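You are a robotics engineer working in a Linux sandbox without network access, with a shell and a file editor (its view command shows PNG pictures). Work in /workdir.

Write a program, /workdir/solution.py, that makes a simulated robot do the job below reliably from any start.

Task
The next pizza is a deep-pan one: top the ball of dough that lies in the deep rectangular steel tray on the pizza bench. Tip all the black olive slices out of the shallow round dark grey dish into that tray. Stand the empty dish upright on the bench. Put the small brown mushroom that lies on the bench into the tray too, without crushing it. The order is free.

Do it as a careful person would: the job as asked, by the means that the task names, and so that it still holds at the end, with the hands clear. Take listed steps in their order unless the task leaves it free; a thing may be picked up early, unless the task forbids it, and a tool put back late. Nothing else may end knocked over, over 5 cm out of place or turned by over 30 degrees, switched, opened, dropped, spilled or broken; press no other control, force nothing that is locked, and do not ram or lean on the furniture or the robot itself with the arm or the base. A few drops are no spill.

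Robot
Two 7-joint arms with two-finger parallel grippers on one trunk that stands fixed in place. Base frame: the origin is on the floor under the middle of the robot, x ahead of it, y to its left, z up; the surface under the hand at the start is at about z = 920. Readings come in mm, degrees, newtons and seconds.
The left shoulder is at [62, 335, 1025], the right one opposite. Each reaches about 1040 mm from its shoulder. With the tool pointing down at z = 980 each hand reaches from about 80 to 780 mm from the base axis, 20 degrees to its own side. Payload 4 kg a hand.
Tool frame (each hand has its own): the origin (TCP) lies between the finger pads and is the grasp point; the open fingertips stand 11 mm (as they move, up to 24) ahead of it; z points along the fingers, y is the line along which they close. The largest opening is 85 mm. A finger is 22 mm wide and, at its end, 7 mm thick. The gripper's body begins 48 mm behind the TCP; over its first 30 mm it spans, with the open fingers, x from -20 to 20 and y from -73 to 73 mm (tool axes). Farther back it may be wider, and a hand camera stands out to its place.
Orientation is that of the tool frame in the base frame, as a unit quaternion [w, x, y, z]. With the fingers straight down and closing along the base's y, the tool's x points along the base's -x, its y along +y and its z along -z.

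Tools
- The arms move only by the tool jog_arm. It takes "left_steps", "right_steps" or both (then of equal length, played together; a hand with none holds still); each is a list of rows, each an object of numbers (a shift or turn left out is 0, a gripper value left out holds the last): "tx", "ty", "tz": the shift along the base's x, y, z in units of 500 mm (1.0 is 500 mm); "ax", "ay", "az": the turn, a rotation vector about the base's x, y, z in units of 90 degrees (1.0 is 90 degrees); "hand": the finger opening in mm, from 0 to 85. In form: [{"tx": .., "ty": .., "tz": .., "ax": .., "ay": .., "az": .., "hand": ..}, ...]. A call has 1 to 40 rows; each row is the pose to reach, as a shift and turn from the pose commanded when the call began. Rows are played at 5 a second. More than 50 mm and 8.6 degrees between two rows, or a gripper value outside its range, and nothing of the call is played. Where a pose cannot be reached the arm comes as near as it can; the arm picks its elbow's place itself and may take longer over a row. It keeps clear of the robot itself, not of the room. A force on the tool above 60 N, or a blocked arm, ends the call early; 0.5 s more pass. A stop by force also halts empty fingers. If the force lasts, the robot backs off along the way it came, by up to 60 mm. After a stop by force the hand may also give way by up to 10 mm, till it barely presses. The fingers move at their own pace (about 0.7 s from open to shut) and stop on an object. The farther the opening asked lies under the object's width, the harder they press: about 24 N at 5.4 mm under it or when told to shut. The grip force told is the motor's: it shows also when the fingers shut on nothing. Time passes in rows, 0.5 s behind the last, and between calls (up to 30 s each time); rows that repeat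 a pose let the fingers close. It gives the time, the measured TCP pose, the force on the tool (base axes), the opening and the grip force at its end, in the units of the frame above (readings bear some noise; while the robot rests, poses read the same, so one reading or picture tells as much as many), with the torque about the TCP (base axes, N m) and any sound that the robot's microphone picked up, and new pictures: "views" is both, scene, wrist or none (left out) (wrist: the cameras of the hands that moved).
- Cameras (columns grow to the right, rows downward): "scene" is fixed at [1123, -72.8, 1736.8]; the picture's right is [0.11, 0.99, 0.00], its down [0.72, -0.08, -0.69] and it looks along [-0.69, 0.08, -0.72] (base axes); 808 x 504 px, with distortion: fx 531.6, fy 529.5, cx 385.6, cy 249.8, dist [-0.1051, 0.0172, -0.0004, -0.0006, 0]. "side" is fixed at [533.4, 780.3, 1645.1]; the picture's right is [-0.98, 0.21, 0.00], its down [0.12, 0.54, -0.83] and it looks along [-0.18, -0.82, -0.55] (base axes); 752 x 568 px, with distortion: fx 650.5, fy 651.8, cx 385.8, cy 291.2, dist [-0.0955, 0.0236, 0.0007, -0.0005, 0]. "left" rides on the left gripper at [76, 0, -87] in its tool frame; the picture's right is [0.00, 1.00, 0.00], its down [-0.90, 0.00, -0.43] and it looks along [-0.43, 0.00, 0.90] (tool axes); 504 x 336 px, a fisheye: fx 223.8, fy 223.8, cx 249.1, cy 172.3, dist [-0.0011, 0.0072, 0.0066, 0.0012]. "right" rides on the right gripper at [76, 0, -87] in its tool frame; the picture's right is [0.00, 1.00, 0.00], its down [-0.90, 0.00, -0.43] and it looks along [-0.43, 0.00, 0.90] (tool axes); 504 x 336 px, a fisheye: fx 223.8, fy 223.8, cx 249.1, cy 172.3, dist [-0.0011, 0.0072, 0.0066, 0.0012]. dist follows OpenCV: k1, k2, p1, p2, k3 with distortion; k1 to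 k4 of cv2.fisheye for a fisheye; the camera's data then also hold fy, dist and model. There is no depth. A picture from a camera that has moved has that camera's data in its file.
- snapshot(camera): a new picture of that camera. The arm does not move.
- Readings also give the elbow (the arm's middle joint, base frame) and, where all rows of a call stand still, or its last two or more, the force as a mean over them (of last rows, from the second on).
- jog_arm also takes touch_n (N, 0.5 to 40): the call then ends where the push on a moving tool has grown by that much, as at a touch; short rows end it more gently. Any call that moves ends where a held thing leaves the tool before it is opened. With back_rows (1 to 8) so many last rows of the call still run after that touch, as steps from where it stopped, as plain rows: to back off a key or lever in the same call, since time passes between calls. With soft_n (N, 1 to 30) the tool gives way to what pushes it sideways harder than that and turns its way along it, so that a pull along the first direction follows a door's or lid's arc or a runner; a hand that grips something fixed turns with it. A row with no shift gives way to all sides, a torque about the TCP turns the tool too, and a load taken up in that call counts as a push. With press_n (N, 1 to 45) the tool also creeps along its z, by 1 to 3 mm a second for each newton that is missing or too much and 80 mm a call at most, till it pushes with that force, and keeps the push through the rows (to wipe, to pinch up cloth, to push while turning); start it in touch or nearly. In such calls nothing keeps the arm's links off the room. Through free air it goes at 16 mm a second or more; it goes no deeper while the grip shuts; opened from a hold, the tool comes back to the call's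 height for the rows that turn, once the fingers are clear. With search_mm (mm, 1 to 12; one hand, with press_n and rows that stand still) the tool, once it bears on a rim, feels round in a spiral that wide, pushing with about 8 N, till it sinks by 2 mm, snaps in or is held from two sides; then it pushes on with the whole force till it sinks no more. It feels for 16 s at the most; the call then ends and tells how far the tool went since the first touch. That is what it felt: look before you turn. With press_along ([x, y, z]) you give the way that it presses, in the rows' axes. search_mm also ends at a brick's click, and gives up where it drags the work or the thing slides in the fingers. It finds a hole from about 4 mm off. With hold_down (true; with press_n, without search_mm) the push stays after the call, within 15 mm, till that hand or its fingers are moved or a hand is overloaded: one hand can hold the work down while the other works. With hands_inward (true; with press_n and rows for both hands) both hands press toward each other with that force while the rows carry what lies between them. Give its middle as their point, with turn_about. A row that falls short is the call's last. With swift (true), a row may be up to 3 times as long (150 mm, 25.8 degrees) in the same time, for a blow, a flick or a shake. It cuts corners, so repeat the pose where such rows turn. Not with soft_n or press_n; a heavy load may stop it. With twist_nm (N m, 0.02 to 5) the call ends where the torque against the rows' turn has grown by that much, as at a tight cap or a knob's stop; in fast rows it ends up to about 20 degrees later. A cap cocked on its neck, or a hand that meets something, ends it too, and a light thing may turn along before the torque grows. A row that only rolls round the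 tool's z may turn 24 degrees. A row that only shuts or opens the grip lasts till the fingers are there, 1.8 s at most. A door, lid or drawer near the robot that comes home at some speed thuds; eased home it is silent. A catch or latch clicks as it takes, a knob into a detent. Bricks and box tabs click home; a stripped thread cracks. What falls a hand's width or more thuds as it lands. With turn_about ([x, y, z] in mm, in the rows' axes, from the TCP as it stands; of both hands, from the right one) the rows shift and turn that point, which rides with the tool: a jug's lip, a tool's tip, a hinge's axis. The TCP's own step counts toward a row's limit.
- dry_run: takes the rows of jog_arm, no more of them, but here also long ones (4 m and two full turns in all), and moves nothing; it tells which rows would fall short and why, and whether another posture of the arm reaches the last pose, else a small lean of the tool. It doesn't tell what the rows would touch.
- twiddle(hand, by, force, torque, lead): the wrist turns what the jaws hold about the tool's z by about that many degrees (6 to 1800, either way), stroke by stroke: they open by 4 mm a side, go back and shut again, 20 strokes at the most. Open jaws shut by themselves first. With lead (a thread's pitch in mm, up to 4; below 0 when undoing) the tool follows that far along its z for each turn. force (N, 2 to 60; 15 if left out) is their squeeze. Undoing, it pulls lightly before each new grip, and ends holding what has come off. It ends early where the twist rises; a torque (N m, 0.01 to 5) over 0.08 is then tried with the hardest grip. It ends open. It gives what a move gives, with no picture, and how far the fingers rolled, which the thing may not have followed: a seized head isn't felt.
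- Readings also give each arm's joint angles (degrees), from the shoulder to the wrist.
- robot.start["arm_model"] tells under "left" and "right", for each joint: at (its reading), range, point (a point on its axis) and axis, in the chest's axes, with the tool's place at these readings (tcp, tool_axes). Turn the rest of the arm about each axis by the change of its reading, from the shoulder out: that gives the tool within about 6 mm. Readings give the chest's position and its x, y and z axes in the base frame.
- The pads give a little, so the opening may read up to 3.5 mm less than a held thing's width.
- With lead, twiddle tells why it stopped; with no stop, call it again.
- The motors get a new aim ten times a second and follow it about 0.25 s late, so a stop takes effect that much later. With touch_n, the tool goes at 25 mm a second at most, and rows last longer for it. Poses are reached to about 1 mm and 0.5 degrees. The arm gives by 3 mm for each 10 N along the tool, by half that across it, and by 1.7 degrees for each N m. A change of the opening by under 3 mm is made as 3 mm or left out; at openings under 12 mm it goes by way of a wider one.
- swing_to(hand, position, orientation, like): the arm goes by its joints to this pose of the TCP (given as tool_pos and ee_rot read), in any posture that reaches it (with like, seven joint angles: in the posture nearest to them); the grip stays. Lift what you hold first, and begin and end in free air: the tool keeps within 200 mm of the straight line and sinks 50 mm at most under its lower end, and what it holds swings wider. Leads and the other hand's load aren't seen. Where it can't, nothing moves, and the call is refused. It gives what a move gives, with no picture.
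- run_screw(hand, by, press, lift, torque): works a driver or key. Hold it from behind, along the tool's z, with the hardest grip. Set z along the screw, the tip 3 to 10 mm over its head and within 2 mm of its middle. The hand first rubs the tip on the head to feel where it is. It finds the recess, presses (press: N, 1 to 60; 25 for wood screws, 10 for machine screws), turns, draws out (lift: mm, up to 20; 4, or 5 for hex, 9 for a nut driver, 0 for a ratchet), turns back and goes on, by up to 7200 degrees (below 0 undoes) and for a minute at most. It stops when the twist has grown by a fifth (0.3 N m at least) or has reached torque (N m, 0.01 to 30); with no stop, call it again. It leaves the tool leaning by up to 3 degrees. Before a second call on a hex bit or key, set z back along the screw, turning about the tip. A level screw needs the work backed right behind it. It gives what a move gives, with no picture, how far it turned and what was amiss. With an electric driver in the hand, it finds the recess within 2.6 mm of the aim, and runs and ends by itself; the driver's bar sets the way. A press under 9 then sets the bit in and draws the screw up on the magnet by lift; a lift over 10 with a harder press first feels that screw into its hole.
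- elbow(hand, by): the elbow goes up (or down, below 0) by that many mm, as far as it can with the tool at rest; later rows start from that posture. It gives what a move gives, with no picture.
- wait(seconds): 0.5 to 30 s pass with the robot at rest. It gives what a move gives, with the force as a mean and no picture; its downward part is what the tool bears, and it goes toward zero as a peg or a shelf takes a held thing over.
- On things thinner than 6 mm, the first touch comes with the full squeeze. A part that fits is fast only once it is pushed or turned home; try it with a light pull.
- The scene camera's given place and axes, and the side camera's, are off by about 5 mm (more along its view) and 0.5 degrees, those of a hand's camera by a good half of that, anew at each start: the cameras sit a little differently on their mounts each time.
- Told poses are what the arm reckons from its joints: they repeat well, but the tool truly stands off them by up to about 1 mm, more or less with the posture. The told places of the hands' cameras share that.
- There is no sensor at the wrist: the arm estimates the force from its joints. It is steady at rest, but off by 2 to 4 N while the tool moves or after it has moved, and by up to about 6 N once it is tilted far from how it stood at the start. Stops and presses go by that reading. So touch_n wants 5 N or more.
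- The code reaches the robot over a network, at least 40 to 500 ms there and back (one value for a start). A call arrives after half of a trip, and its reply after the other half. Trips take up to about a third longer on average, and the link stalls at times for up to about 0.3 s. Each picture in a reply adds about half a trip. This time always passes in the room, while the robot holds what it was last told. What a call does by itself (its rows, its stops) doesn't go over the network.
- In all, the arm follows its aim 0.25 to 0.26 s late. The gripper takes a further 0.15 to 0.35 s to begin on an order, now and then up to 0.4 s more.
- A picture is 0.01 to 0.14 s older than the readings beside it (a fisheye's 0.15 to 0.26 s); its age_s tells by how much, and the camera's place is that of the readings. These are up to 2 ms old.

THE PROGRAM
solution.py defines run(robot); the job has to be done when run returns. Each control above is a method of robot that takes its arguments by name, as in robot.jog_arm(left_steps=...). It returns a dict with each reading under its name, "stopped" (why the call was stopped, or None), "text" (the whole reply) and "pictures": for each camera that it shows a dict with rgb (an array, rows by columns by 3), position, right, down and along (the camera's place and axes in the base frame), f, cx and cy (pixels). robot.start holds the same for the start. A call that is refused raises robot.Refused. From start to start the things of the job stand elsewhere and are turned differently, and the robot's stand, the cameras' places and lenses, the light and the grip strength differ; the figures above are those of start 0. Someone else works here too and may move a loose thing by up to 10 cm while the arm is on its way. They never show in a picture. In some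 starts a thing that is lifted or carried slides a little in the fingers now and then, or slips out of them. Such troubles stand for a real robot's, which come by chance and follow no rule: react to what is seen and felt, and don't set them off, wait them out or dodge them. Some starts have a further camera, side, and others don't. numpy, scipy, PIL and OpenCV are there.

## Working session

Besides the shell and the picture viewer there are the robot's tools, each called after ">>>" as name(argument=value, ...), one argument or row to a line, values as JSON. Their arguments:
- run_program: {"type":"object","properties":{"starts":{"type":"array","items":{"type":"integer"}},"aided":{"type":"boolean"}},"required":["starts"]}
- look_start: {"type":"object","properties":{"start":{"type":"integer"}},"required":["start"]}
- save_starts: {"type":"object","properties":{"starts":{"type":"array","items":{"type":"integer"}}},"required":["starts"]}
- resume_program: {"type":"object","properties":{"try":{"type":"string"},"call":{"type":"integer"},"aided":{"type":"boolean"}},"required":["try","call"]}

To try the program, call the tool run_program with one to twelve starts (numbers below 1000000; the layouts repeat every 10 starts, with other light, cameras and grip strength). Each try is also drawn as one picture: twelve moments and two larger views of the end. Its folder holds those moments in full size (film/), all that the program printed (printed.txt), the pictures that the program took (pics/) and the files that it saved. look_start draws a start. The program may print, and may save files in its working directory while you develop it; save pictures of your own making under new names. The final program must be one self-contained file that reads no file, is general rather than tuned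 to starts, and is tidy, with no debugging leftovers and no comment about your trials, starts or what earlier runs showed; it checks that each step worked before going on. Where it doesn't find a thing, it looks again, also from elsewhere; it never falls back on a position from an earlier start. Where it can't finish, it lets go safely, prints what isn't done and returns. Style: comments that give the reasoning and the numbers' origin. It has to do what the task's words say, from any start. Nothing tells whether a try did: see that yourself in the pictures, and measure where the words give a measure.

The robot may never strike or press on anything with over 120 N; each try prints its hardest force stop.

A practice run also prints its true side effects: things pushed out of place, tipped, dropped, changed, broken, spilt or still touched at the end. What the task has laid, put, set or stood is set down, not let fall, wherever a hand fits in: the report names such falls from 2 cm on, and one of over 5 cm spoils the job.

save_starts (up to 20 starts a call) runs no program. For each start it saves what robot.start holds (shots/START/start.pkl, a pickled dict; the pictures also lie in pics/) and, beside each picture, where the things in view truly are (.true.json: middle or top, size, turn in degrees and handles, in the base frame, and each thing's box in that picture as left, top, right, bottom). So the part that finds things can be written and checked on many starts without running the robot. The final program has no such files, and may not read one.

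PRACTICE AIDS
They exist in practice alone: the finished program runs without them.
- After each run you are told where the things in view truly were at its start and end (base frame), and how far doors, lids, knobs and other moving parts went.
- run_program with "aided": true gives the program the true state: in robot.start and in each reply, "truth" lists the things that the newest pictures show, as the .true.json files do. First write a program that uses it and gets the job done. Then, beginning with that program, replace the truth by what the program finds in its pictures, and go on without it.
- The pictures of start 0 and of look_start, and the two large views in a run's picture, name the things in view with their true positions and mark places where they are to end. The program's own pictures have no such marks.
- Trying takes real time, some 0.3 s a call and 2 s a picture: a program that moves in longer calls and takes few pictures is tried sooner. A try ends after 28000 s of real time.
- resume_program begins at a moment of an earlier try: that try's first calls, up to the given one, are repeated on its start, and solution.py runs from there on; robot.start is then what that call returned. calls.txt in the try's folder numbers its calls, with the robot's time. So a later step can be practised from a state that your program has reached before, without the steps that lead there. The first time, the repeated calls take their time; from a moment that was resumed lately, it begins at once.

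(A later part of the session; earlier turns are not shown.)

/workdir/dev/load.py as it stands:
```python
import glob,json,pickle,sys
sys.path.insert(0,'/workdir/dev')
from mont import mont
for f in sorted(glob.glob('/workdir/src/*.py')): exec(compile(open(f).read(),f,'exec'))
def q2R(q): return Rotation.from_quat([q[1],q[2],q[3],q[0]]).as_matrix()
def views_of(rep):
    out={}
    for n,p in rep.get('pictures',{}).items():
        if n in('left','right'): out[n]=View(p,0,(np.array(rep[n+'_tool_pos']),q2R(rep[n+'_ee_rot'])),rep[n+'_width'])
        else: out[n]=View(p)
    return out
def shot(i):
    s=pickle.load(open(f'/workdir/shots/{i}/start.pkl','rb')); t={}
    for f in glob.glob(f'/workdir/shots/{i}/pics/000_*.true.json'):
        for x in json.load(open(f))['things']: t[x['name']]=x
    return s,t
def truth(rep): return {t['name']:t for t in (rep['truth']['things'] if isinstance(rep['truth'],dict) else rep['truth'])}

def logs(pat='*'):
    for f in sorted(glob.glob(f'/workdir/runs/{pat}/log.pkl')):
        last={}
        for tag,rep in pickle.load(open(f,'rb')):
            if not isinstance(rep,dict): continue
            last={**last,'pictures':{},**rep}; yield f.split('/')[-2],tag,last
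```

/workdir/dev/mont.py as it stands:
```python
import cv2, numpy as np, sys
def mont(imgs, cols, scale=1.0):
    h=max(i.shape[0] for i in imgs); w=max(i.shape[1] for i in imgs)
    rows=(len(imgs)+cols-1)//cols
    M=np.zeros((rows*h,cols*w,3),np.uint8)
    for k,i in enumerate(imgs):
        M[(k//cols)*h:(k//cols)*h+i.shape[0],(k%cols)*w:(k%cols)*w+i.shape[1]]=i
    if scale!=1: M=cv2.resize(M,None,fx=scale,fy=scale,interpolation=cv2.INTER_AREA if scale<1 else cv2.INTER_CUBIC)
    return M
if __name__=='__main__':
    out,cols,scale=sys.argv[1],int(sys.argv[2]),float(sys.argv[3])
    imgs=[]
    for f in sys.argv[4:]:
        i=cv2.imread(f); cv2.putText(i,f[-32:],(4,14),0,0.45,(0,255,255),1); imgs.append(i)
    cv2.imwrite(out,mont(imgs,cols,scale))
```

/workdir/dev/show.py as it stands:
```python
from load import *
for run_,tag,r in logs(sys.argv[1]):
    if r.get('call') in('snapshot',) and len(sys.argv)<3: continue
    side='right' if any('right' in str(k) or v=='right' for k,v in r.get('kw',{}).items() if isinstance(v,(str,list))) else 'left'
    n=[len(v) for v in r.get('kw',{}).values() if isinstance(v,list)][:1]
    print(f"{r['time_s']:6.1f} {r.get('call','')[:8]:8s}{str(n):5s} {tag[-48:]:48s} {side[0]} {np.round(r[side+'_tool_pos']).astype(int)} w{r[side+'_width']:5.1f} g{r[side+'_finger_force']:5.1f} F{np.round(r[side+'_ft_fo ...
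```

>>> run_program(
  starts=[1,2,3,4,5,6,7,8,9],
  aided=true,
)

```text
start 1: the program ran to its end; ended at 105 s after 107 calls; force stops 0; side effects: olive dish tipped; olive dish is still touched; picture: runs/013_start1/film.png
truly, at the start (base frame, mm): stoneware dish middle [350.0, -113.0, 943.0], turned 90.0 degrees; dough tray middle [610.0, -30.0, 970.0], turned 90.0 degrees; pizza bench top [627.0, -360.0, 920.0], turned 90.0 degrees; mushroom middle [337.0, 120.0, 942.0], turned 158.0 degrees
truly, at the end (base frame, mm): stoneware dish middle [608.0, -39.0, 1120.0], turned -10.0 degrees; dough tray middle [610.0, -30.0, 970.0], turned 90.0 degrees; pizza bench top [627.0, -360.0, 920.0], turned 90.0 degrees; mushroom middle [584.0, 39.0, 946.0], turned -154.0 degrees; dough ball middle [640.0, -30.0, 944.0]; sauce ladle middle [315.0, 460.0, 950.0], turned 98.0 degrees; serving spoon middle [405.0, 450.0, 931.0], turned 93.0 degrees; kitchen scale tare button middle [499.0, 420.0, 939.0], slid to -0.0 (shut 0.0, open 2.0); kitchen scale middle [585.0, 475.0, 929.0], turned -90.0 degrees; pizza middle [518.0, -398.0, 923.0]; baking paper middle [515.0, -403.0, 924.0], its own corners [[682.0, -565.0, 971.0], [683.0, -247.0, 970.0], [338.0, -228.0, 920.0], [338.0, -576.0, 921.0]], 100% lying open; sponge middle [920.0, -100.0, 936.0]; steel bowl middle [860.0, -350.0, 964.0], turned 90.0 degrees
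truly, parts that move: kitchen scale tare button slides from 0 (shut) to 2 (open) mm: -0 at the start, -0 to -0 on the way, -0 at the end; top bench unit drawer slides from 0 (shut) to 475 (open) mm: 0 at the start, 0 to 0 on the way, 0 at the end
Done: finding the tray with the dough
Done: putting the mushroom into the tray
Broke off: the right hand can't reach
NOT done: emptying the dish into the tray and standing it back: the dish can't be found
Done: taking the left hand away
NOT done: taking the right hand away: it found no way there; nothing moved

start 2: the program ran to its end; ended at 136 s after 104 calls; force stops 0; side effects: none; picture: runs/013_start2/film.png
truly, at the start (base frame, mm): stoneware dish middle [450.0, -63.0, 943.0], turned 90.0 degrees; dough tray middle [710.0, 20.0, 970.0], turned 90.0 degrees; pizza bench top [727.0, -310.0, 920.0], turned 90.0 degrees; mushroom middle [639.0, 264.0, 942.0], turned -174.0 degrees; baking paper middle [615.0, -353.0, 924.0], its own corners [[782.0, -515.0, 971.0], [783.0, -197.0, 970.0], [438.0, -178.0, 920.0], [438.0, -526.0, 921.0]], 100% lying open; pizza middle [618.0, -348.0, 923.0]; pepper strip middle [641.0, -465.0, 929.0]; top bench unit drawer middle [578.0, -290.0, 744.0], slid to 0.0 (shut 0.0, open 475.0)
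truly, at the end (base frame, mm): stoneware dish middle [449.0, -64.0, 943.0], turned 89.0 degrees; dough tray middle [710.0, 20.0, 970.0], turned 90.0 degrees; pizza bench top [727.0, -310.0, 920.0], turned 90.0 degrees; mushroom middle [669.0, 78.0, 946.0], turned 110.0 degrees; sauce ladle middle [415.0, 510.0, 950.0], turned 98.0 degrees; serving spoon middle [505.0, 500.0, 931.0], turned 93.0 degrees; kitchen scale tare button middle [599.0, 470.0, 939.0], slid to -0.0 (shut 0.0, open 2.0); baking paper middle [615.0, -353.0, 924.0], its own corners [[782.0, -515.0, 971.0], [783.0, -197.0, 970.0], [438.0, -178.0, 920.0], [438.0, -526.0, 921.0]], 100% lying open; pizza middle [618.0, -348.0, 923.0]; pepper strip middle [641.0, -465.0, 929.0]
truly, parts that move: top bench unit drawer slides from 0 (shut) to 475 (open) mm: 0 at the start, 0 to 0 on the way, 0 at the end; kitchen scale tare button slides from 0 (shut) to 2 (open) mm: -0 at the start, -0 to -0 on the way, -0 at the end
Done: finding the tray with the dough
Done: putting the mushroom into the tray
   stop 122.8 move_dish/stand_dish/carry/move stopped in row 10 (right hand): the force on the tool changed by as much as was asked; the commanded pose now 
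Done: emptying the dish into the tray and standing it back
Done: taking the left hand away
Done: taking the right hand away

start 3: the program ran to its end; ended at 199 s after 161 calls; force stops 0; side effects: none; picture: runs/013_start3/film.png
truly, at the start (base frame, mm): stoneware dish middle [400.0, -63.0, 943.0], turned 90.0 degrees; dough tray middle [660.0, 20.0, 970.0], turned 90.0 degrees; pizza bench top [677.0, -310.0, 920.0], turned 90.0 degrees; mushroom middle [479.0, 99.0, 942.0], turned -42.0 degrees
truly, at the end (base frame, mm): stoneware dish middle [402.0, -62.0, 943.0], turned 90.0 degrees; dough tray middle [660.0, 20.0, 970.0], turned 90.0 degrees; pizza bench top [677.0, -310.0, 920.0], turned 90.0 degrees; mushroom middle [639.0, 91.0, 944.0], turned 69.0 degrees; sauce ladle middle [365.0, 510.0, 950.0], turned 98.0 degrees; serving spoon middle [455.0, 500.0, 931.0], turned 93.0 degrees; kitchen scale tare button middle [549.0, 470.0, 939.0], slid to -0.0 (shut 0.0, open 2.0); baking paper middle [565.0, -353.0, 924.0], its own corners [[732.0, -515.0, 971.0], [733.0, -197.0, 970.0], [388.0, -178.0, 920.0], [388.0, -526.0, 921.0]], 100% lying open; pizza middle [568.0, -348.0, 923.0]; pepper strip middle [591.0, -465.0, 929.0]; kitchen scale middle [635.0, 525.0, 929.0], turned -90.0 degrees
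truly, parts that move: kitchen scale tare button slides from 0 (shut) to 2 (open) mm: -0 at the start, -0 to -0 on the way, -0 at the end; top bench unit drawer slides from 0 (shut) to 475 (open) mm: 0 at the start, 0 to 0 on the way, 0 at the end
Done: finding the tray with the dough
Broke off: the mushroom is not in the fingers
Broke off: the mushroom is not in the fingers
Done: putting the mushroom into the tray
   stop 183.2 move_dish/stand_dish/carry/move stopped in row 11 (right hand): the force on the tool changed by as much as was asked; the commanded pose now 
Done: emptying the dish into the tray and standing it back
Done: taking the left hand away
Done: taking the right hand away

start 4: the program ran to its end; ended at 135 s after 103 calls; force stops 0; side effects: none; picture: runs/013_start4/film.png
truly, at the start (base frame, mm): stoneware dish middle [395.0, -13.0, 943.0], turned -2.0 degrees; dough tray middle [660.0, 20.0, 970.0], turned 90.0 degrees; pizza bench top [677.0, -310.0, 920.0], turned 90.0 degrees; mushroom middle [587.0, 264.0, 942.0], turned 2.0 degrees
truly, at the end (base frame, mm): stoneware dish middle [397.0, -21.0, 943.0], turned -12.0 degrees; dough tray middle [660.0, 20.0, 970.0], turned 90.0 degrees; pizza bench top [677.0, -310.0, 920.0], turned 90.0 degrees; mushroom middle [622.0, 116.0, 946.0], turned 25.0 degrees; sauce ladle middle [365.0, 510.0, 950.0], turned 98.0 degrees; serving spoon middle [455.0, 500.0, 931.0], turned 93.0 degrees; kitchen scale tare button middle [549.0, 470.0, 939.0], slid to -0.0 (shut 0.0, open 2.0); baking paper middle [565.0, -353.0, 924.0], its own corners [[732.0, -515.0, 971.0], [733.0, -197.0, 970.0], [388.0, -178.0, 920.0], [388.0, -526.0, 921.0]], 100% lying open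; pizza middle [568.0, -348.0, 923.0]; pepper strip middle [591.0, -465.0, 929.0]; kitchen scale middle [635.0, 525.0, 929.0], turned -90.0 degrees
truly, parts that move: kitchen scale tare button slides from 0 (shut) to 2 (open) mm: -0 at the start, -0 to -0 on the way, -0 at the end; top bench unit drawer slides from 0 (shut) to 475 (open) mm: 0 at the start, 0 to 0 on the way, 0 at the end
Done: finding the tray with the dough
Done: putting the mushroom into the tray
   stop 119.8 move_dish/stand_dish/carry/move stopped in row 11 (right hand): the force on the tool changed by as much as was asked; the commanded pose now 
Done: emptying the dish into the tray and standing it back
Done: taking the left hand away
Done: taking the right hand away

start 5: the program ran to its end; ended at 143 s after 107 calls; force stops 0; side effects: none; picture: runs/013_start5/film.png
truly, at the start (base frame, mm): stoneware dish middle [400.0, -63.0, 943.0], turned 90.0 degrees; dough tray middle [660.0, 20.0, 970.0], turned 90.0 degrees; pizza bench top [677.0, -310.0, 920.0], turned 90.0 degrees; mushroom middle [481.0, 229.0, 942.0], turned 111.0 degrees; baking paper middle [565.0, -353.0, 924.0], its own corners [[732.0, -515.0, 971.0], [733.0, -197.0, 970.0], [388.0, -178.0, 920.0], [388.0, -526.0, 921.0]], 100% lying open; pizza middle [568.0, -348.0, 923.0]; pepper strip middle [591.0, -465.0, 929.0]; top bench unit drawer middle [528.0, -290.0, 744.0], slid to 0.0 (shut 0.0, open 475.0)
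truly, at the end (base frame, mm): stoneware dish middle [402.0, -67.0, 943.0], turned 87.0 degrees; dough tray middle [660.0, 20.0, 970.0], turned 90.0 degrees; pizza bench top [677.0, -310.0, 920.0], turned 90.0 degrees; mushroom middle [635.0, 89.0, 946.0], turned 123.0 degrees; sauce ladle middle [365.0, 510.0, 950.0], turned 98.0 degrees; serving spoon middle [455.0, 500.0, 931.0], turned 93.0 degrees; kitchen scale tare button middle [549.0, 470.0, 939.0], slid to -0.0 (shut 0.0, open 2.0); baking paper middle [565.0, -353.0, 924.0], its own corners [[732.0, -515.0, 971.0], [733.0, -197.0, 970.0], [388.0, -178.0, 920.0], [388.0, -526.0, 921.0]], 100% lying open; pizza middle [568.0, -348.0, 923.0]; pepper strip middle [591.0, -465.0, 929.0]; kitchen scale middle [635.0, 525.0, 929.0], turned -90.0 degrees
truly, parts that move: top bench unit drawer slides from 0 (shut) to 475 (open) mm: 0 at the start, 0 to 0 on the way, 0 at the end; kitchen scale tare button slides from 0 (shut) to 2 (open) mm: -0 at the start, -0 to -0 on the way, -0 at the end
Done: finding the tray with the dough
Done: putting the mushroom into the tray
   stop 127.3 move_dish/stand_dish/carry/move stopped in row 11 (right hand): the force on the tool changed by as much as was asked; the commanded pose now 
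Done: emptying the dish into the tray and standing it back
Done: taking the left hand away
Done: taking the right hand away

start 6: the program ran to its end; ended at 129 s after 104 calls; force stops 0; side effects: none; picture: runs/013_start6/film.png
truly, at the start (base frame, mm): stoneware dish middle [350.0, -63.0, 943.0], turned 90.0 degrees; dough tray middle [610.0, 20.0, 970.0], turned 90.0 degrees; pizza bench top [627.0, -310.0, 920.0], turned 90.0 degrees; mushroom middle [420.0, 89.0, 942.0], turned -61.0 degrees; pizza middle [518.0, -348.0, 923.0]; baking paper middle [515.0, -353.0, 924.0], its own corners [[682.0, -515.0, 971.0], [683.0, -197.0, 970.0], [338.0, -178.0, 920.0], [338.0, -526.0, 921.0]], 100% lying open
truly, at the end (base frame, mm): stoneware dish middle [350.0, -61.0, 943.0], turned 90.0 degrees; dough tray middle [610.0, 20.0, 970.0], turned 90.0 degrees; pizza bench top [627.0, -310.0, 920.0], turned 90.0 degrees; mushroom middle [582.0, 65.0, 943.0], turned 19.0 degrees; sauce ladle middle [315.0, 510.0, 950.0], turned 98.0 degrees; kitchen scale tare button middle [499.0, 470.0, 939.0], slid to -0.0 (shut 0.0, open 2.0); baking paper middle [515.0, -353.0, 924.0], its own corners [[682.0, -515.0, 971.0], [683.0, -197.0, 970.0], [338.0, -178.0, 920.0], [338.0, -526.0, 921.0]], 100% lying open; pizza middle [518.0, -348.0, 923.0]; serving spoon middle [405.0, 500.0, 931.0], turned 93.0 degrees; pepper strip middle [541.0, -465.0, 929.0]; kitchen scale middle [585.0, 525.0, 929.0], turned -90.0 degrees
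truly, parts that move: kitchen scale tare button slides from 0 (shut) to 2 (open) mm: -0 at the start, -0 to -0 on the way, -0 at the end; top bench unit drawer slides from 0 (shut) to 475 (open) mm: 0 at the start, 0 to 0 on the way, 0 at the end
Done: finding the tray with the dough
   stop 25.3 move_mushroom/pinch/grip stopped in row 4 (left hand): the held thing left the tool; the commanded pose is now the measured one
Done: putting the mushroom into the tray
   stop 110.3 move_dish/stand_dish/carry/move stopped in row 10 (right hand): the force on the tool changed by as much as was asked; the commanded pose now 
Done: emptying the dish into the tray and standing it back
Done: taking the left hand away
Done: taking the right hand away

start 7: the program ran to its end; ended at 353 s after 298 calls; force stops 0; side effects: none; picture: runs/013_start7/film.png
truly, at the start (base frame, mm): stoneware dish middle [354.0, 25.0, 943.0], turned -173.0 degrees; dough tray middle [610.0, 20.0, 970.0], turned 90.0 degrees; pizza bench top [627.0, -310.0, 920.0], turned 90.0 degrees; mushroom middle [278.0, 220.0, 942.0], turned 56.0 degrees; pizza middle [518.0, -348.0, 923.0]; baking paper middle [515.0, -353.0, 924.0], its own corners [[682.0, -515.0, 971.0], [683.0, -197.0, 970.0], [338.0, -178.0, 920.0], [338.0, -526.0, 921.0]], 100% lying open
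truly, at the end (base frame, mm): stoneware dish middle [355.0, 25.0, 943.0], turned -179.0 degrees; dough tray middle [610.0, 20.0, 970.0], turned 90.0 degrees; pizza bench top [627.0, -310.0, 920.0], turned 90.0 degrees; mushroom middle [584.0, -57.0, 943.0], turned -169.0 degrees; sauce ladle middle [315.0, 510.0, 950.0], turned 98.0 degrees; kitchen scale tare button middle [499.0, 470.0, 939.0], slid to -0.0 (shut 0.0, open 2.0); baking paper middle [515.0, -353.0, 924.0], its own corners [[682.0, -515.0, 971.0], [683.0, -197.0, 970.0], [338.0, -178.0, 920.0], [338.0, -526.0, 921.0]], 100% lying open; serving spoon middle [405.0, 500.0, 931.0], turned 93.0 degrees; pizza middle [518.0, -348.0, 923.0]; pepper strip middle [541.0, -465.0, 929.0]; kitchen scale middle [585.0, 525.0, 929.0], turned -90.0 degrees
truly, parts that move: kitchen scale tare button slides from 0 (shut) to 2 (open) mm: -0 at the start, -0 to -0 on the way, -0 at the end; top bench unit drawer slides from 0 (shut) to 475 (open) mm: 0 at the start, 0 to 0 on the way, 0 at the end
Done: finding the tray with the dough
   stop 27.1 move_mushroom/lay_mushroom/rise/move stopped in row 2 (left hand): the held thing left the tool; the commanded pose is now the measured one
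Broke off: it slipped out of the fingers
   stop 56.0 move_mushroom/pinch/grip stopped in row 4 (left hand): the held thing left the tool; the commanded pose is now the measured one
Done: putting the mushroom into the tray
   stop 142.0 move_dish/stand_dish/carry/move stopped in row 9 (right hand): the force on the tool changed by as much as was asked; the commanded pose now l
   stop 206.6 move_dish/stand_dish/carry/move stopped in row 10 (right hand): the force on the tool changed by as much as was asked; the commanded pose now 
   stop 272.2 move_dish/stand_dish/carry/move stopped in row 11 (right hand): the force on the tool changed by as much as was asked; the commanded pose now 
   stop 337.8 move_dish/stand_dish/carry/move stopped in row 12 (right hand): the force on the tool changed by as much as was asked; the commanded pose now 
Done: emptying the dish into the tray and standing it back
Done: taking the left hand away
Done: taking the right hand away

start 8: the program ran to its end; ended at 176 s after 162 calls; force stops 0; side effects: olive dish tipped; olive dish is still touched; picture: runs/013_start8/film.png
truly, at the start (base frame, mm): stoneware dish middle [400.0, -113.0, 943.0], turned 90.0 degrees; dough tray middle [660.0, -30.0, 970.0], turned 90.0 degrees; pizza bench top [677.0, -360.0, 920.0], turned 90.0 degrees; mushroom middle [434.0, 214.0, 942.0], turned -161.0 degrees
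truly, at the end (base frame, mm): stoneware dish middle [672.0, -52.0, 1116.0], turned -11.0 degrees; dough tray middle [660.0, -30.0, 970.0], turned 90.0 degrees; pizza bench top [677.0, -360.0, 920.0], turned 90.0 degrees; mushroom middle [621.0, 25.0, 946.0], turned -72.0 degrees; dough ball middle [690.0, -30.0, 944.0]; sauce ladle middle [365.0, 460.0, 950.0], turned 98.0 degrees; serving spoon middle [455.0, 450.0, 931.0], turned 93.0 degrees; kitchen scale tare button middle [549.0, 420.0, 939.0], slid to -0.0 (shut 0.0, open 2.0); pizza middle [568.0, -398.0, 923.0]; baking paper middle [565.0, -403.0, 924.0], its own corners [[732.0, -565.0, 971.0], [733.0, -246.0, 970.0], [388.0, -228.0, 920.0], [388.0, -576.0, 921.0]], 100% lying open; kitchen scale middle [635.0, 475.0, 929.0], turned -90.0 degrees; sponge middle [970.0, -100.0, 936.0]; steel bowl middle [910.0, -350.0, 964.0], turned 90.0 degrees
truly, parts that move: kitchen scale tare button slides from 0 (shut) to 2 (open) mm: -0 at the start, -0 to -0 on the way, -0 at the end; top bench unit drawer slides from 0 (shut) to 475 (open) mm: 0 at the start, 0 to 0 on the way, 0 at the end
Done: finding the tray with the dough
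Done: putting the mushroom into the tray
   stop 105.8 move_dish/stand_dish/carry/move stopped in row 12 (right hand): the force on the tool changed by as much as was asked; the commanded pose now 
Broke off: the right hand can't reach
NOT done: emptying the dish into the tray and standing it back: the dish can't be found
Done: taking the left hand away
NOT done: taking the right hand away: it found no way there; nothing moved

start 9: the program ran to its end; ended at 188 s after 106 calls; force stops 0; side effects: none; picture: runs/013_start9/film.png
truly, at the start (base frame, mm): stoneware dish middle [450.0, -13.0, 943.0], turned 90.0 degrees; dough tray middle [710.0, 70.0, 970.0], turned 90.0 degrees; pizza bench top [727.0, -260.0, 920.0], turned 90.0 degrees; mushroom middle [667.0, 273.0, 942.0], turned -83.0 degrees; baking paper middle [615.0, -303.0, 924.0], its own corners [[782.0, -465.0, 971.0], [783.0, -147.0, 970.0], [438.0, -128.0, 920.0], [438.0, -476.0, 921.0]], 100% lying open; pizza middle [618.0, -298.0, 923.0]; pepper strip middle [641.0, -415.0, 929.0]; top bench unit drawer middle [578.0, -240.0, 744.0], slid to 0.0 (shut 0.0, open 475.0)
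truly, at the end (base frame, mm): stoneware dish middle [458.0, -11.0, 943.0], turned 91.0 degrees; dough tray middle [710.0, 70.0, 970.0], turned 90.0 degrees; pizza bench top [727.0, -260.0, 920.0], turned 90.0 degrees; mushroom middle [690.0, 164.0, 946.0], turned -90.0 degrees; sauce ladle middle [415.0, 560.0, 950.0], turned 98.0 degrees; serving spoon middle [505.0, 550.0, 931.0], turned 93.0 degrees; baking paper middle [615.0, -303.0, 924.0], its own corners [[782.0, -465.0, 971.0], [783.0, -147.0, 970.0], [438.0, -128.0, 920.0], [438.0, -476.0, 921.0]], 100% lying open; kitchen scale tare button middle [599.0, 520.0, 939.0], slid to -0.0 (shut 0.0, open 2.0); pizza middle [618.0, -298.0, 923.0]; pepper strip middle [641.0, -415.0, 929.0]
truly, parts that move: top bench unit drawer slides from 0 (shut) to 475 (open) mm: 0 at the start, 0 to 0 on the way, 0 at the end; kitchen scale tare button slides from 0 (shut) to 2 (open) mm: -0 at the start, -0 to -0 on the way, -0 at the end
Done: finding the tray with the dough
Done: putting the mushroom into the tray
   stop 169.9 move_dish/stand_dish/carry/move stopped in row 8 (right hand): the force on the tool changed by as much as was asked; the commanded pose now l
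Done: emptying the dish into the tray and standing it back
Done: taking the left hand away
Done: taking the right hand away
```

```bash
cd /workdir/dev; python3 show.py 013_start1 | tail -22; echo; python3 show.py 013_start8 | tail -50
```

```text
  56.1 dry_run [8]   move_dish/close_in/plan/plan_wall_grasp/can      r [ 340 -370 1200] w 26.0 g  0.0 F[1.3 1.4 0.7] 
  58.8 jog_arm [10]  move_dish/close_in/move                          r [ 238 -115 1105] w 26.0 g  0.1 F[-1.   0.4 -0.5] 
  60.1 jog_arm [2]   move_dish/close_in/move                          r [ 235 -110 1061] w 26.0 g  0.1 F[0.9 1.5 0.3] 
  61.3 jog_arm [2]   move_dish/close_in/move                          r [ 233 -110 1025] w 26.0 g  0.0 F[ 0.7 -0.1  1.7] 
  62.3 jog_arm [1]   move_dish/close_in/move                          r [ 235 -110  996] w 26.0 g  0.0 F[-0.5  0.2  0.5] 
  64.3 jog_arm [6]   move_dish/take_wall/move                         r [ 249 -109  971] w 26.0 g  0.1 F[-0.7 -0.5  0.6] 
  66.5 jog_arm [4]   move_dish/take_wall/grip                         r [ 248 -109  971] w  3.2 g 41.0 F[-0.7  2.   1.6] 
  68.3 jog_arm [4]   move_dish/take_wall/grip                         r [ 249 -110  971] w 12.9 g  0.0 F[1.3 2.1 0.9] 
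  69.7 jog_arm [4]   move_dish/take_wall/move                         r [ 258 -109  955] w 12.9 g  0.0 F[-0.1  1.2  1.2] 
  71.7 jog_arm [4]   move_dish/take_wall/grip                         r [ 258 -109  956] w  4.4 g 42.7 F[0.7 0.3 1.9] 
  74.0 jog_arm [8]   move_dish/pour/carry/move                        r [ 258 -109 1086] w  4.8 g 42.7 F[ 0.7  2.7 -4.3] 
  78.1 jog_arm [13]  move_dish/pour/tip_to/carry/move                 r [ 433   42 1130] w  4.8 g 42.7 F[ 0.2  0.1 -5. ] 
  81.4 jog_arm [9]   move_dish/pour/tip_to/carry/move                 r [ 492   44 1169] w  4.4 g 42.7 F[ 0.  -1.6 -4.9] 
  87.5 jog_arm [22]  move_dish/pour/tip_to/carry/move                 r [ 553  -45 1189] w  4.8 g 42.0 F[ 0.6 -1.2 -2.7] 
  90.1 jog_arm [10]  move_dish/pour/tip_to/carry/move                 r [ 568 -100 1169] w  4.8 g 41.7 F[ 0.6 -1.2 -2.7] 
  91.1 jog_arm [22]  move_dish/stand_dish/tip_to/carry/move           r [ 568 -101 1174] w  4.8 g 43.0 F[ 0.7 -0.1 -2.6] 
  93.5 swing_to[3]   dish_is_empty/search/outlooks/swing              l [ 430  198 1180] w 64.9 g  0.1 F[ 1.2 -1.3 -0.7] 
  96.1 swing_to[3]   dish_is_empty/search/outlooks/park/swing         l [ 339  370 1200] w 64.9 g  0.0 F[ 0.4 -0.6 -1. ] 
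  98.5 swing_to[3]   dish_is_empty/search/outlooks/swing              l [ 561  300 1179] w 64.9 g  0.0 F[-0.6 -0.6  0.1] 
 102.0 swing_to[3]   dish_is_empty/search/outlooks/park/swing         l [ 340  370 1200] w 64.9 g  0.1 F[0.9 0.1 1.4] 
 103.0 swing_to[3]   dish_is_empty/search/outlooks/swing              l [ 360  420 1180] w 64.9 g  0.1 F[ 0.2 -1.4  1.1] 
 105.0 swing_to[3]   dish_is_empty/search/outlooks/park/swing         l [ 340  369 1201] w 64.9 g  0.0 F[0.1 0.6 0.4] 

  60.1 jog_arm [10]  move_dish/close_in/move                          r [ 292 -113 1105] w 26.1 g  0.1 F[ 0.2 -1.2  1.5] 
  61.3 jog_arm [2]   move_dish/close_in/move                          r [ 293 -115 1060] w 26.1 g  0.1 F[ 2.1 -1.  -0.8] 
  62.5 jog_arm [2]   move_dish/close_in/move                          r [ 292 -112 1026] w 26.1 g  0.0 F[-0.1 -1.6  0. ] 
  63.7 jog_arm [2]   move_dish/close_in/move                          r [ 291 -113  995] w 26.1 g  0.1 F[ 1.2 -0.7  0.1] 
  65.8 jog_arm [6]   move_dish/take_wall/move                         r [ 304 -112  971] w 26.1 g  0.1 F[ 1.6 -2.4 -0.7] 
  67.8 jog_arm [4]   move_dish/take_wall/grip                         r [ 303 -112  970] w  3.9 g 20.1 F[ 2.  -1.6 -0.8] 
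  69.5 jog_arm [4]   move_dish/take_wall/grip                         r [ 304 -112  971] w 12.9 g  0.0 F[ 3.  -0.8 -0.9] 
  70.9 jog_arm [4]   move_dish/take_wall/move                         r [ 313 -112  956] w 12.9 g  0.2 F[ 1.7 -0.3 -2.3] 
  72.7 jog_arm [4]   move_dish/take_wall/grip                         r [ 313 -112  955] w  4.5 g 20.4 F[-1.8 -1.1  0. ] 
  75.0 jog_arm [8]   move_dish/pour/carry/move                        r [ 312 -112 1085] w  4.5 g 20.8 F[ 0.9 -1.3 -6.3] 
  79.4 jog_arm [13]  move_dish/pour/tip_to/carry/move                 r [ 488   42 1132] w  4.5 g 21.1 F[ 0.4 -1.4 -5.5] 
  82.7 jog_arm [9]   move_dish/pour/tip_to/carry/move                 r [ 549   45 1166] w  4.5 g 21.0 F[-0.8 -1.3 -4.9] 
  88.5 jog_arm [22]  move_dish/pour/tip_to/carry/move                 r [ 615  -64 1186] w  4.5 g 20.9 F[-0.8 -0.2 -3.3] 
  90.6 jog_arm [7]   move_dish/pour/tip_to/carry/move                 r [ 625 -104 1166] w  4.8 g 21.1 F[-0.4  0.5 -3.9] 
  95.7 jog_arm [22]  move_dish/stand_dish/tip_to/carry/move           r [ 495   46 1145] w  4.5 g 20.8 F[-0.2  0.1 -4.8] 
  96.7 jog_arm [1]   move_dish/stand_dish/tip_to/carry/move           r [ 490   42 1139] w  4.5 g 20.3 F[ 1.2 -2.3 -4.8] 
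  99.7 jog_arm [10]  move_dish/stand_dish/carry/move                  r [ 311 -112 1087] w  4.5 g 20.7 F[ 2.2 -1.4 -3.8] 
 101.4 jog_arm [4]   move_dish/stand_dish/carry/move                  r [ 312 -112 1017] w  4.5 g 21.1 F[ 0.3 -0.9 -4.7] 
 102.8 jog_arm [3]   move_dish/stand_dish/carry/move                  r [ 313 -112  977] w  4.5 g 20.7 F[ 1.6 -2.3 -4.4] 
 105.8 jog_arm [15]  move_dish/stand_dish/carry/move                  r [ 311 -112  955] w  4.5 g 20.4 F[ 1.2 -0.8 -2.4] stopped in row 12 (right hand): the force on the tool changed by as mu
 107.6 jog_arm [4]   move_dish/grip                                   r [ 312 -112  955] w 21.9 g  0.1 F[ 0.6 -1.3 -1.3] 
 109.2 jog_arm [5]   move_dish/move                                   r [ 288 -112  999] w 21.9 g  0.0 F[ 1.9  0.2 -2.2] 
 110.8 jog_arm [5]   move_dish/rise/move                              r [ 288 -112 1120] w 21.9 g  0.0 F[ 2.  -1.6 -0.6] 
 113.2 jog_arm [7]   dish_is_empty/move                               r [ 373 -151 1120] w 21.9 g  0.0 F[ 1.3 -0.9 -0.6] 
 114.3 jog_arm [1]   move_dish/park/swing/rise/move                   r [ 373 -152 1140] w 21.9 g  0.0 F[ 1.6 -0.6 -0.7] 
 122.3 swing_to[3]   move_dish/park/swing                             r [ 340 -370 1200] w 21.9 g  0.1 F[ 1.3  0.  -0.5] 
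 122.3 dry_run [8]   move_dish/<genexpr>/plan_wall_grasp/can          r [ 340 -370 1200] w 21.9 g  0.1 F[ 1.3  0.  -0.5] 
 124.1 jog_arm [4]   move_dish/grip                                   r [ 340 -370 1200] w 26.1 g  0.1 F[ 0.7 -0.8 -0.3] 
 124.1 dry_run [8]   move_dish/close_in/plan/plan_wall_grasp/can      r [ 340 -370 1200] w 26.1 g  0.1 F[ 0.7 -0.8 -0.3] 
 126.9 jog_arm [10]  move_dish/close_in/move                          r [ 293 -113 1105] w 26.1 g  0.1 F[ 2.2 -2.7  0.4] 
 128.2 jog_arm [2]   move_dish/close_in/move                          r [ 294 -109 1062] w 26.1 g  0.0 F[ 2.5  0.9 -0.7] 
 129.3 jog_arm [2]   move_dish/close_in/move                          r [ 293 -111 1026] w 26.1 g  0.0 F[ 1.  -0.5  0.2] 
 130.9 jog_arm [2]   move_dish/close_in/move                          r [ 292 -112  996] w 26.1 g  0.1 F[ 2.5  0.1 -0.1] 
 132.9 jog_arm [6]   move_dish/take_wall/move                         r [ 307 -112  971] w 26.1 g  0.0 F[ 0.2 -1.1  0. ] 
 135.4 jog_arm [4]   move_dish/take_wall/grip                         r [ 307 -111  971] w  3.9 g 19.9 F[ 0.7 -2.3 -0.2] 
 137.9 jog_arm [4]   move_dish/take_wall/grip                         r [ 307 -111  971] w 12.9 g  0.1 F[ 1.7 -0.2 -0.1] 
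 139.3 jog_arm [4]   move_dish/take_wall/move                         r [ 316 -111  955] w 12.9 g  0.2 F[ 0.7 -2.2 -1.3] 
 141.2 jog_arm [4]   move_dish/take_wall/grip                         r [ 316 -111  955] w  4.5 g 20.8 F[-1.1 -1.4 -0.6] 
 143.6 jog_arm [8]   move_dish/pour/carry/move                        r [ 316 -112 1085] w  4.5 g 20.8 F[ 1.7 -1.8 -7.3] 
 147.6 jog_arm [13]  move_dish/pour/tip_to/carry/move                 r [ 488   42 1133] w  4.5 g 21.2 F[-0.3 -1.5 -5.6] 
 150.7 jog_arm [9]   move_dish/pour/tip_to/carry/move                 r [ 548   44 1167] w  4.5 g 20.6 F[-1.1  1.2 -4.3] 
 156.5 jog_arm [22]  move_dish/pour/tip_to/carry/move                 r [ 615  -66 1185] w  4.5 g 21.0 F[-0.1 -1.9 -4.8] 
 158.6 jog_arm [7]   move_dish/pour/tip_to/carry/move                 r [ 626 -105 1167] w  5.1 g 21.1 F[-0.6 -0.2 -4. ] 
 159.6 jog_arm [22]  move_dish/stand_dish/tip_to/carry/move           r [ 626 -105 1168] w  5.1 g 21.4 F[-0.6 -0.3 -4. ] 
 162.8 swing_to[3]   dish_is_empty/search/outlooks/swing              l [ 430  200 1179] w 64.5 g  0.0 F[-1.   0.4 -0.5] 
 166.1 swing_to[3]   dish_is_empty/search/outlooks/park/swing         l [ 341  369 1200] w 64.5 g  0.0 F[-1.3  1.1 -0.3] 
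 169.3 swing_to[3]   dish_is_empty/search/outlooks/swing              l [ 560  300 1180] w 64.5 g  0.2 F[-1.3  0.1 -0.8] 
 173.1 swing_to[3]   dish_is_empty/search/outlooks/park/swing         l [ 340  371 1200] w 64.5 g  0.1 F[-0.8 -0.2  0.1] 
 174.0 swing_to[3]   dish_is_empty/search/outlooks/swing              l [ 360  420 1180] w 64.5 g  0.1 F[-0.9 -1.4 -0.1] 
 176.1 swing_to[3]   dish_is_empty/search/outlooks/park/swing         l [ 339  370 1200] w 64.5 g  0.0 F[ 0.3  0.1 -0.2] 
```

View /workdir/runs/013_start8/film.png

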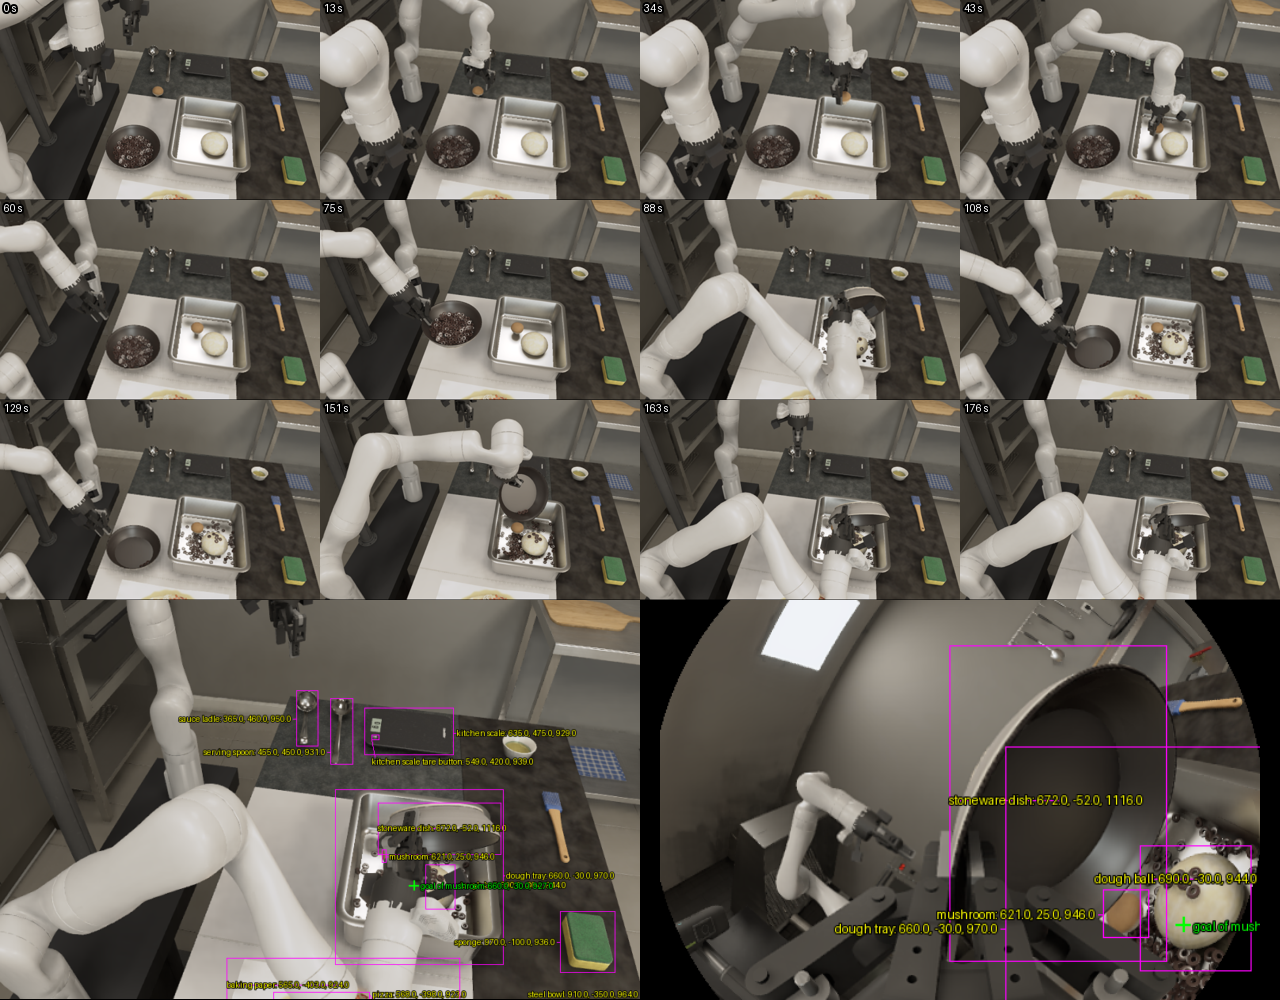

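```bash
cd /workdir/dev; cat > t13.py <<'E'
from load import *
for pat in ('013_start1','013_start8'):
  for run_,tag,r in logs(pat):
    if 'tip_to' in tag and r['call']=='jog_arm':
        print(run_,r['time_s'],tag[-30:],r['right_joint angles'],r['right_elbow'])
        if 'short' in r['text'] or 'reach' in r['text']: print('   ',r['text'][:900])
s,t=shot(0); print(s['arm_model']['right'])
E
python3 t13.py
```

```text
013_start1 78.1 ve_dish/pour/tip_to/carry/move [-95.5, -26.1, -111.8, 74.7, -30.5, 76.8, 66.7] [64.0, -138.9, 1400.0]
013_start1 81.4 ve_dish/pour/tip_to/carry/move [-127.8, -29.9, -122.0, 66.3, -61.8, 94.5, 59.1] [178.9, -151.1, 1387.0]
013_start1 87.5 ve_dish/pour/tip_to/carry/move [-159.2, -36.5, -136.4, 83.9, -94.6, 110.6, 67.0] [291.1, -224.0, 1360.1]
013_start1 90.1 ve_dish/pour/tip_to/carry/move [-175.3, -43.5, -154.1, 94.3, -102.3, 117.3, 75.3] [349.2, -289.0, 1328.1]
    time_s: 90.1
left_tool_pos: [340.1, 369.9, 1200.1]
left_ee_rot: [0.002, -0.321, 0.947, -0.001]
left_ft_force: [0.7, -0.2, 0.7]
left_moment: [0.09, 0.06, -0.12]
left_width: 64.9
left_finger_force: 0.0
left_joint angles: [0.9, -3.9, 8.4, 82.0, 0.5, 101.6, 150.2]
left_elbow: [31.9, 336.1, 1445.0]
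right_tool_pos: [568.5, -99.5, 1169.3]
right_ee_rot: [0.728, -0.622, -0.162, -0.238]
right_ft_force: [0.6, -1.2, -2.7]
right_moment: [-0.82, 0.23, 0.03]
right_width: 4.8
right_finger_force: 41.7
right_joint angles: [-175.3, -43.5, -154.1, 94.3, -102.3, 117.3, 75.3]
right_elbow: [349.2, -289.0, 1328.1]
right hand out of reach, approached as far as the arm can: row 10 (row 10: joint 1, 6 at its end (1 is at the shoulder); short by 4.0 mm and 1.0 degrees)
right joints allow a turn about the tool's z of: [250.0, -100.0]
chest position: [0.0, 0.1, 1024.9]
chest axes: [[1.0, 0.0, -0.0001], [0.0, 1.0, 0.0
013_start1 91.1 h/stand_dish/tip_to/carry/move [-175.3, -43.1, -153.8, 94.1, -102.5, 117.4, 74.9] [346.9, -288.9, 1330.0]
    time_s: 91.1
left_tool_pos: [340.1, 369.9, 1200.0]
left_ee_rot: [0.002, -0.321, 0.947, -0.001]
left_ft_force: [0.8, -0.2, 0.6]
left_moment: [0.08, 0.06, -0.12]
left_width: 64.9
left_finger_force: 0.0
left_joint angles: [0.9, -3.9, 8.4, 82.0, 0.5, 101.6, 150.2]
left_elbow: [33.1, 336.0, 1444.9]
right_tool_pos: [568.2, -101.0, 1174.0]
right_ee_rot: [0.728, -0.621, -0.163, -0.24]
right_ft_force: [0.7, -0.1, -2.6]
right_moment: [-0.9, 0.37, -0.2]
right_width: 4.8
right_finger_force: 43.0
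right_joint angles: [-175.3, -43.1, -153.8, 94.1, -102.5, 117.4, 74.9]
right_elbow: [346.9, -288.9, 1330.0]
right hand out of reach, approached as far as the arm can: row 1 (row 1: joint 1, 6 at its end (1 is at the shoulder); short by 5.0 mm and 1.0 degrees)
right joints allow a turn about the tool's z of: [250.0, -100.0]
chest position: [0.0, 0.1, 1024.9]
chest axes: [[1.0, 0.0, -0.0001], [0.0, 1.0, 0.0], 
013_start8 79.4 ve_dish/pour/tip_to/carry/move [-108.1, -30.4, -117.4, 66.0, -34.2, 80.3, 70.2] [114.1, -118.1, 1384.9]
013_start8 82.7 ve_dish/pour/tip_to/carry/move [-139.2, -36.2, -128.9, 53.6, -64.9, 97.9, 55.7] [241.2, -152.8, 1361.0]
013_start8 88.5 ve_dish/pour/tip_to/carry/move [-169.4, -43.6, -146.5, 73.5, -99.7, 110.3, 62.0] [345.0, -259.1, 1327.0]
013_start8 90.6 ve_dish/pour/tip_to/carry/move [-175.9, -50.0, -153.5, 81.7, -109.1, 117.0, 67.1] [382.0, -288.9, 1292.9]
013_start8 95.7 h/stand_dish/tip_to/carry/move [-114.7, -30.7, -119.7, 62.4, -40.6, 85.4, 69.6] [138.0, -124.1, 1384.1]
013_start8 96.7 h/stand_dish/tip_to/carry/move [-109.2, -29.9, -117.3, 65.8, -36.2, 81.0, 71.1] [117.0, -123.0, 1386.9]
013_start8 147.6 ve_dish/pour/tip_to/carry/move [-108.2, -30.1, -117.6, 66.4, -34.4, 80.0, 70.6] [113.9, -120.2, 1385.8]
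013_start8 150.7 ve_dish/pour/tip_to/carry/move [-139.3, -36.0, -129.1, 54.4, -65.2, 97.6, 56.5] [240.2, -153.9, 1362.1]
013_start8 156.5 ve_dish/pour/tip_to/carry/move [-169.4, -43.2, -146.4, 74.8, -99.9, 109.9, 62.5] [343.0, -260.0, 1329.1]
013_start8 158.6 ve_dish/pour/tip_to/carry/move [-175.3, -50.2, -152.5, 82.5, -110.5, 117.7, 67.1] [382.1, -285.9, 1291.9]
013_start8 159.6 h/stand_dish/tip_to/carry/move [-175.3, -50.1, -152.4, 82.5, -110.4, 117.6, 67.1] [382.1, -285.9, 1291.9]
    time_s: 159.6
left_tool_pos: [340.4, 370.0, 1200.2]
left_ee_rot: [0.0, -0.321, 0.947, -0.003]
left_ft_force: [-0.9, 1.7, 0.7]
left_moment: [-0.21, -0.1, 0.05]
left_width: 64.5
left_finger_force: 0.2
left_joint angles: [3.0, -3.7, 10.6, 81.7, 0.4, 101.9, 150.2]
left_elbow: [33.9, 337.0, 1444.9]
right_tool_pos: [625.6, -104.9, 1167.6]
right_ee_rot: [0.737, -0.612, -0.153, -0.243]
right_ft_force: [-0.6, -0.3, -4.0]
right_moment: [-0.7, 0.32, 0.19]
right_width: 5.1
right_finger_force: 21.4
right_joint angles: [-175.3, -50.1, -152.4, 82.5, -110.4, 117.6, 67.1]
right_elbow: [382.1, -285.9, 1291.9]
right hand out of reach, approached as far as the arm can: row 1 (row 1: joint 1, 6 at its end (1 is at the shoulder); short by 9.0 mm and 1.0 degrees)
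right joints allow a turn about the tool's z of: [240.0, -100.0]
chest position: [0.3, 0.1, 1024.7]
chest axes: [[1.0, 0.0, -0.0001], [0.0, 1.0, 0.0]
{'at': [23.36, 5.05, -7.63, 59.29, 0.7, 115.71, 149.32], 'range': [[-175.0, 175.0], [-126.0, 126.0], [-175.0, 175.0], [2.0, 145.0], [-175.0, 175.0], [-117.0, 117.0], [-175.0, 175.0]], 'point': [[60.0, -330.0, -128.4], [62.1, -334.9, 0.0], [81.7, -333.4, 209.6], [95.4, -320.6, 419.2], [253.7, -219.4, 509.7], [335.7, -170.6, 555.6], [335.6, -170.4, 388.1]], 'axis': [[0.0, 0.0, 1.0], [-0.3966, 0.918, 0.0], [-0.0808, -0.0349, -0.9961], [-0.5145, 0.8574, 0.0117], [-0.7753, -0.4593, -0.4336], [-0.5099, 0.8602, 0.0006], [0.0004, -0.0004, 1.0]], 'slides': [False, False, False, False, False, False, False], 'tcp': [335.5, -170.4, 246.1], 'tool_axes': [[-1.0, 0.0003, 0.0004], [0.0003, 1.0, 0.0004], [-0.0004, 0.0004, -1.0]]}
```

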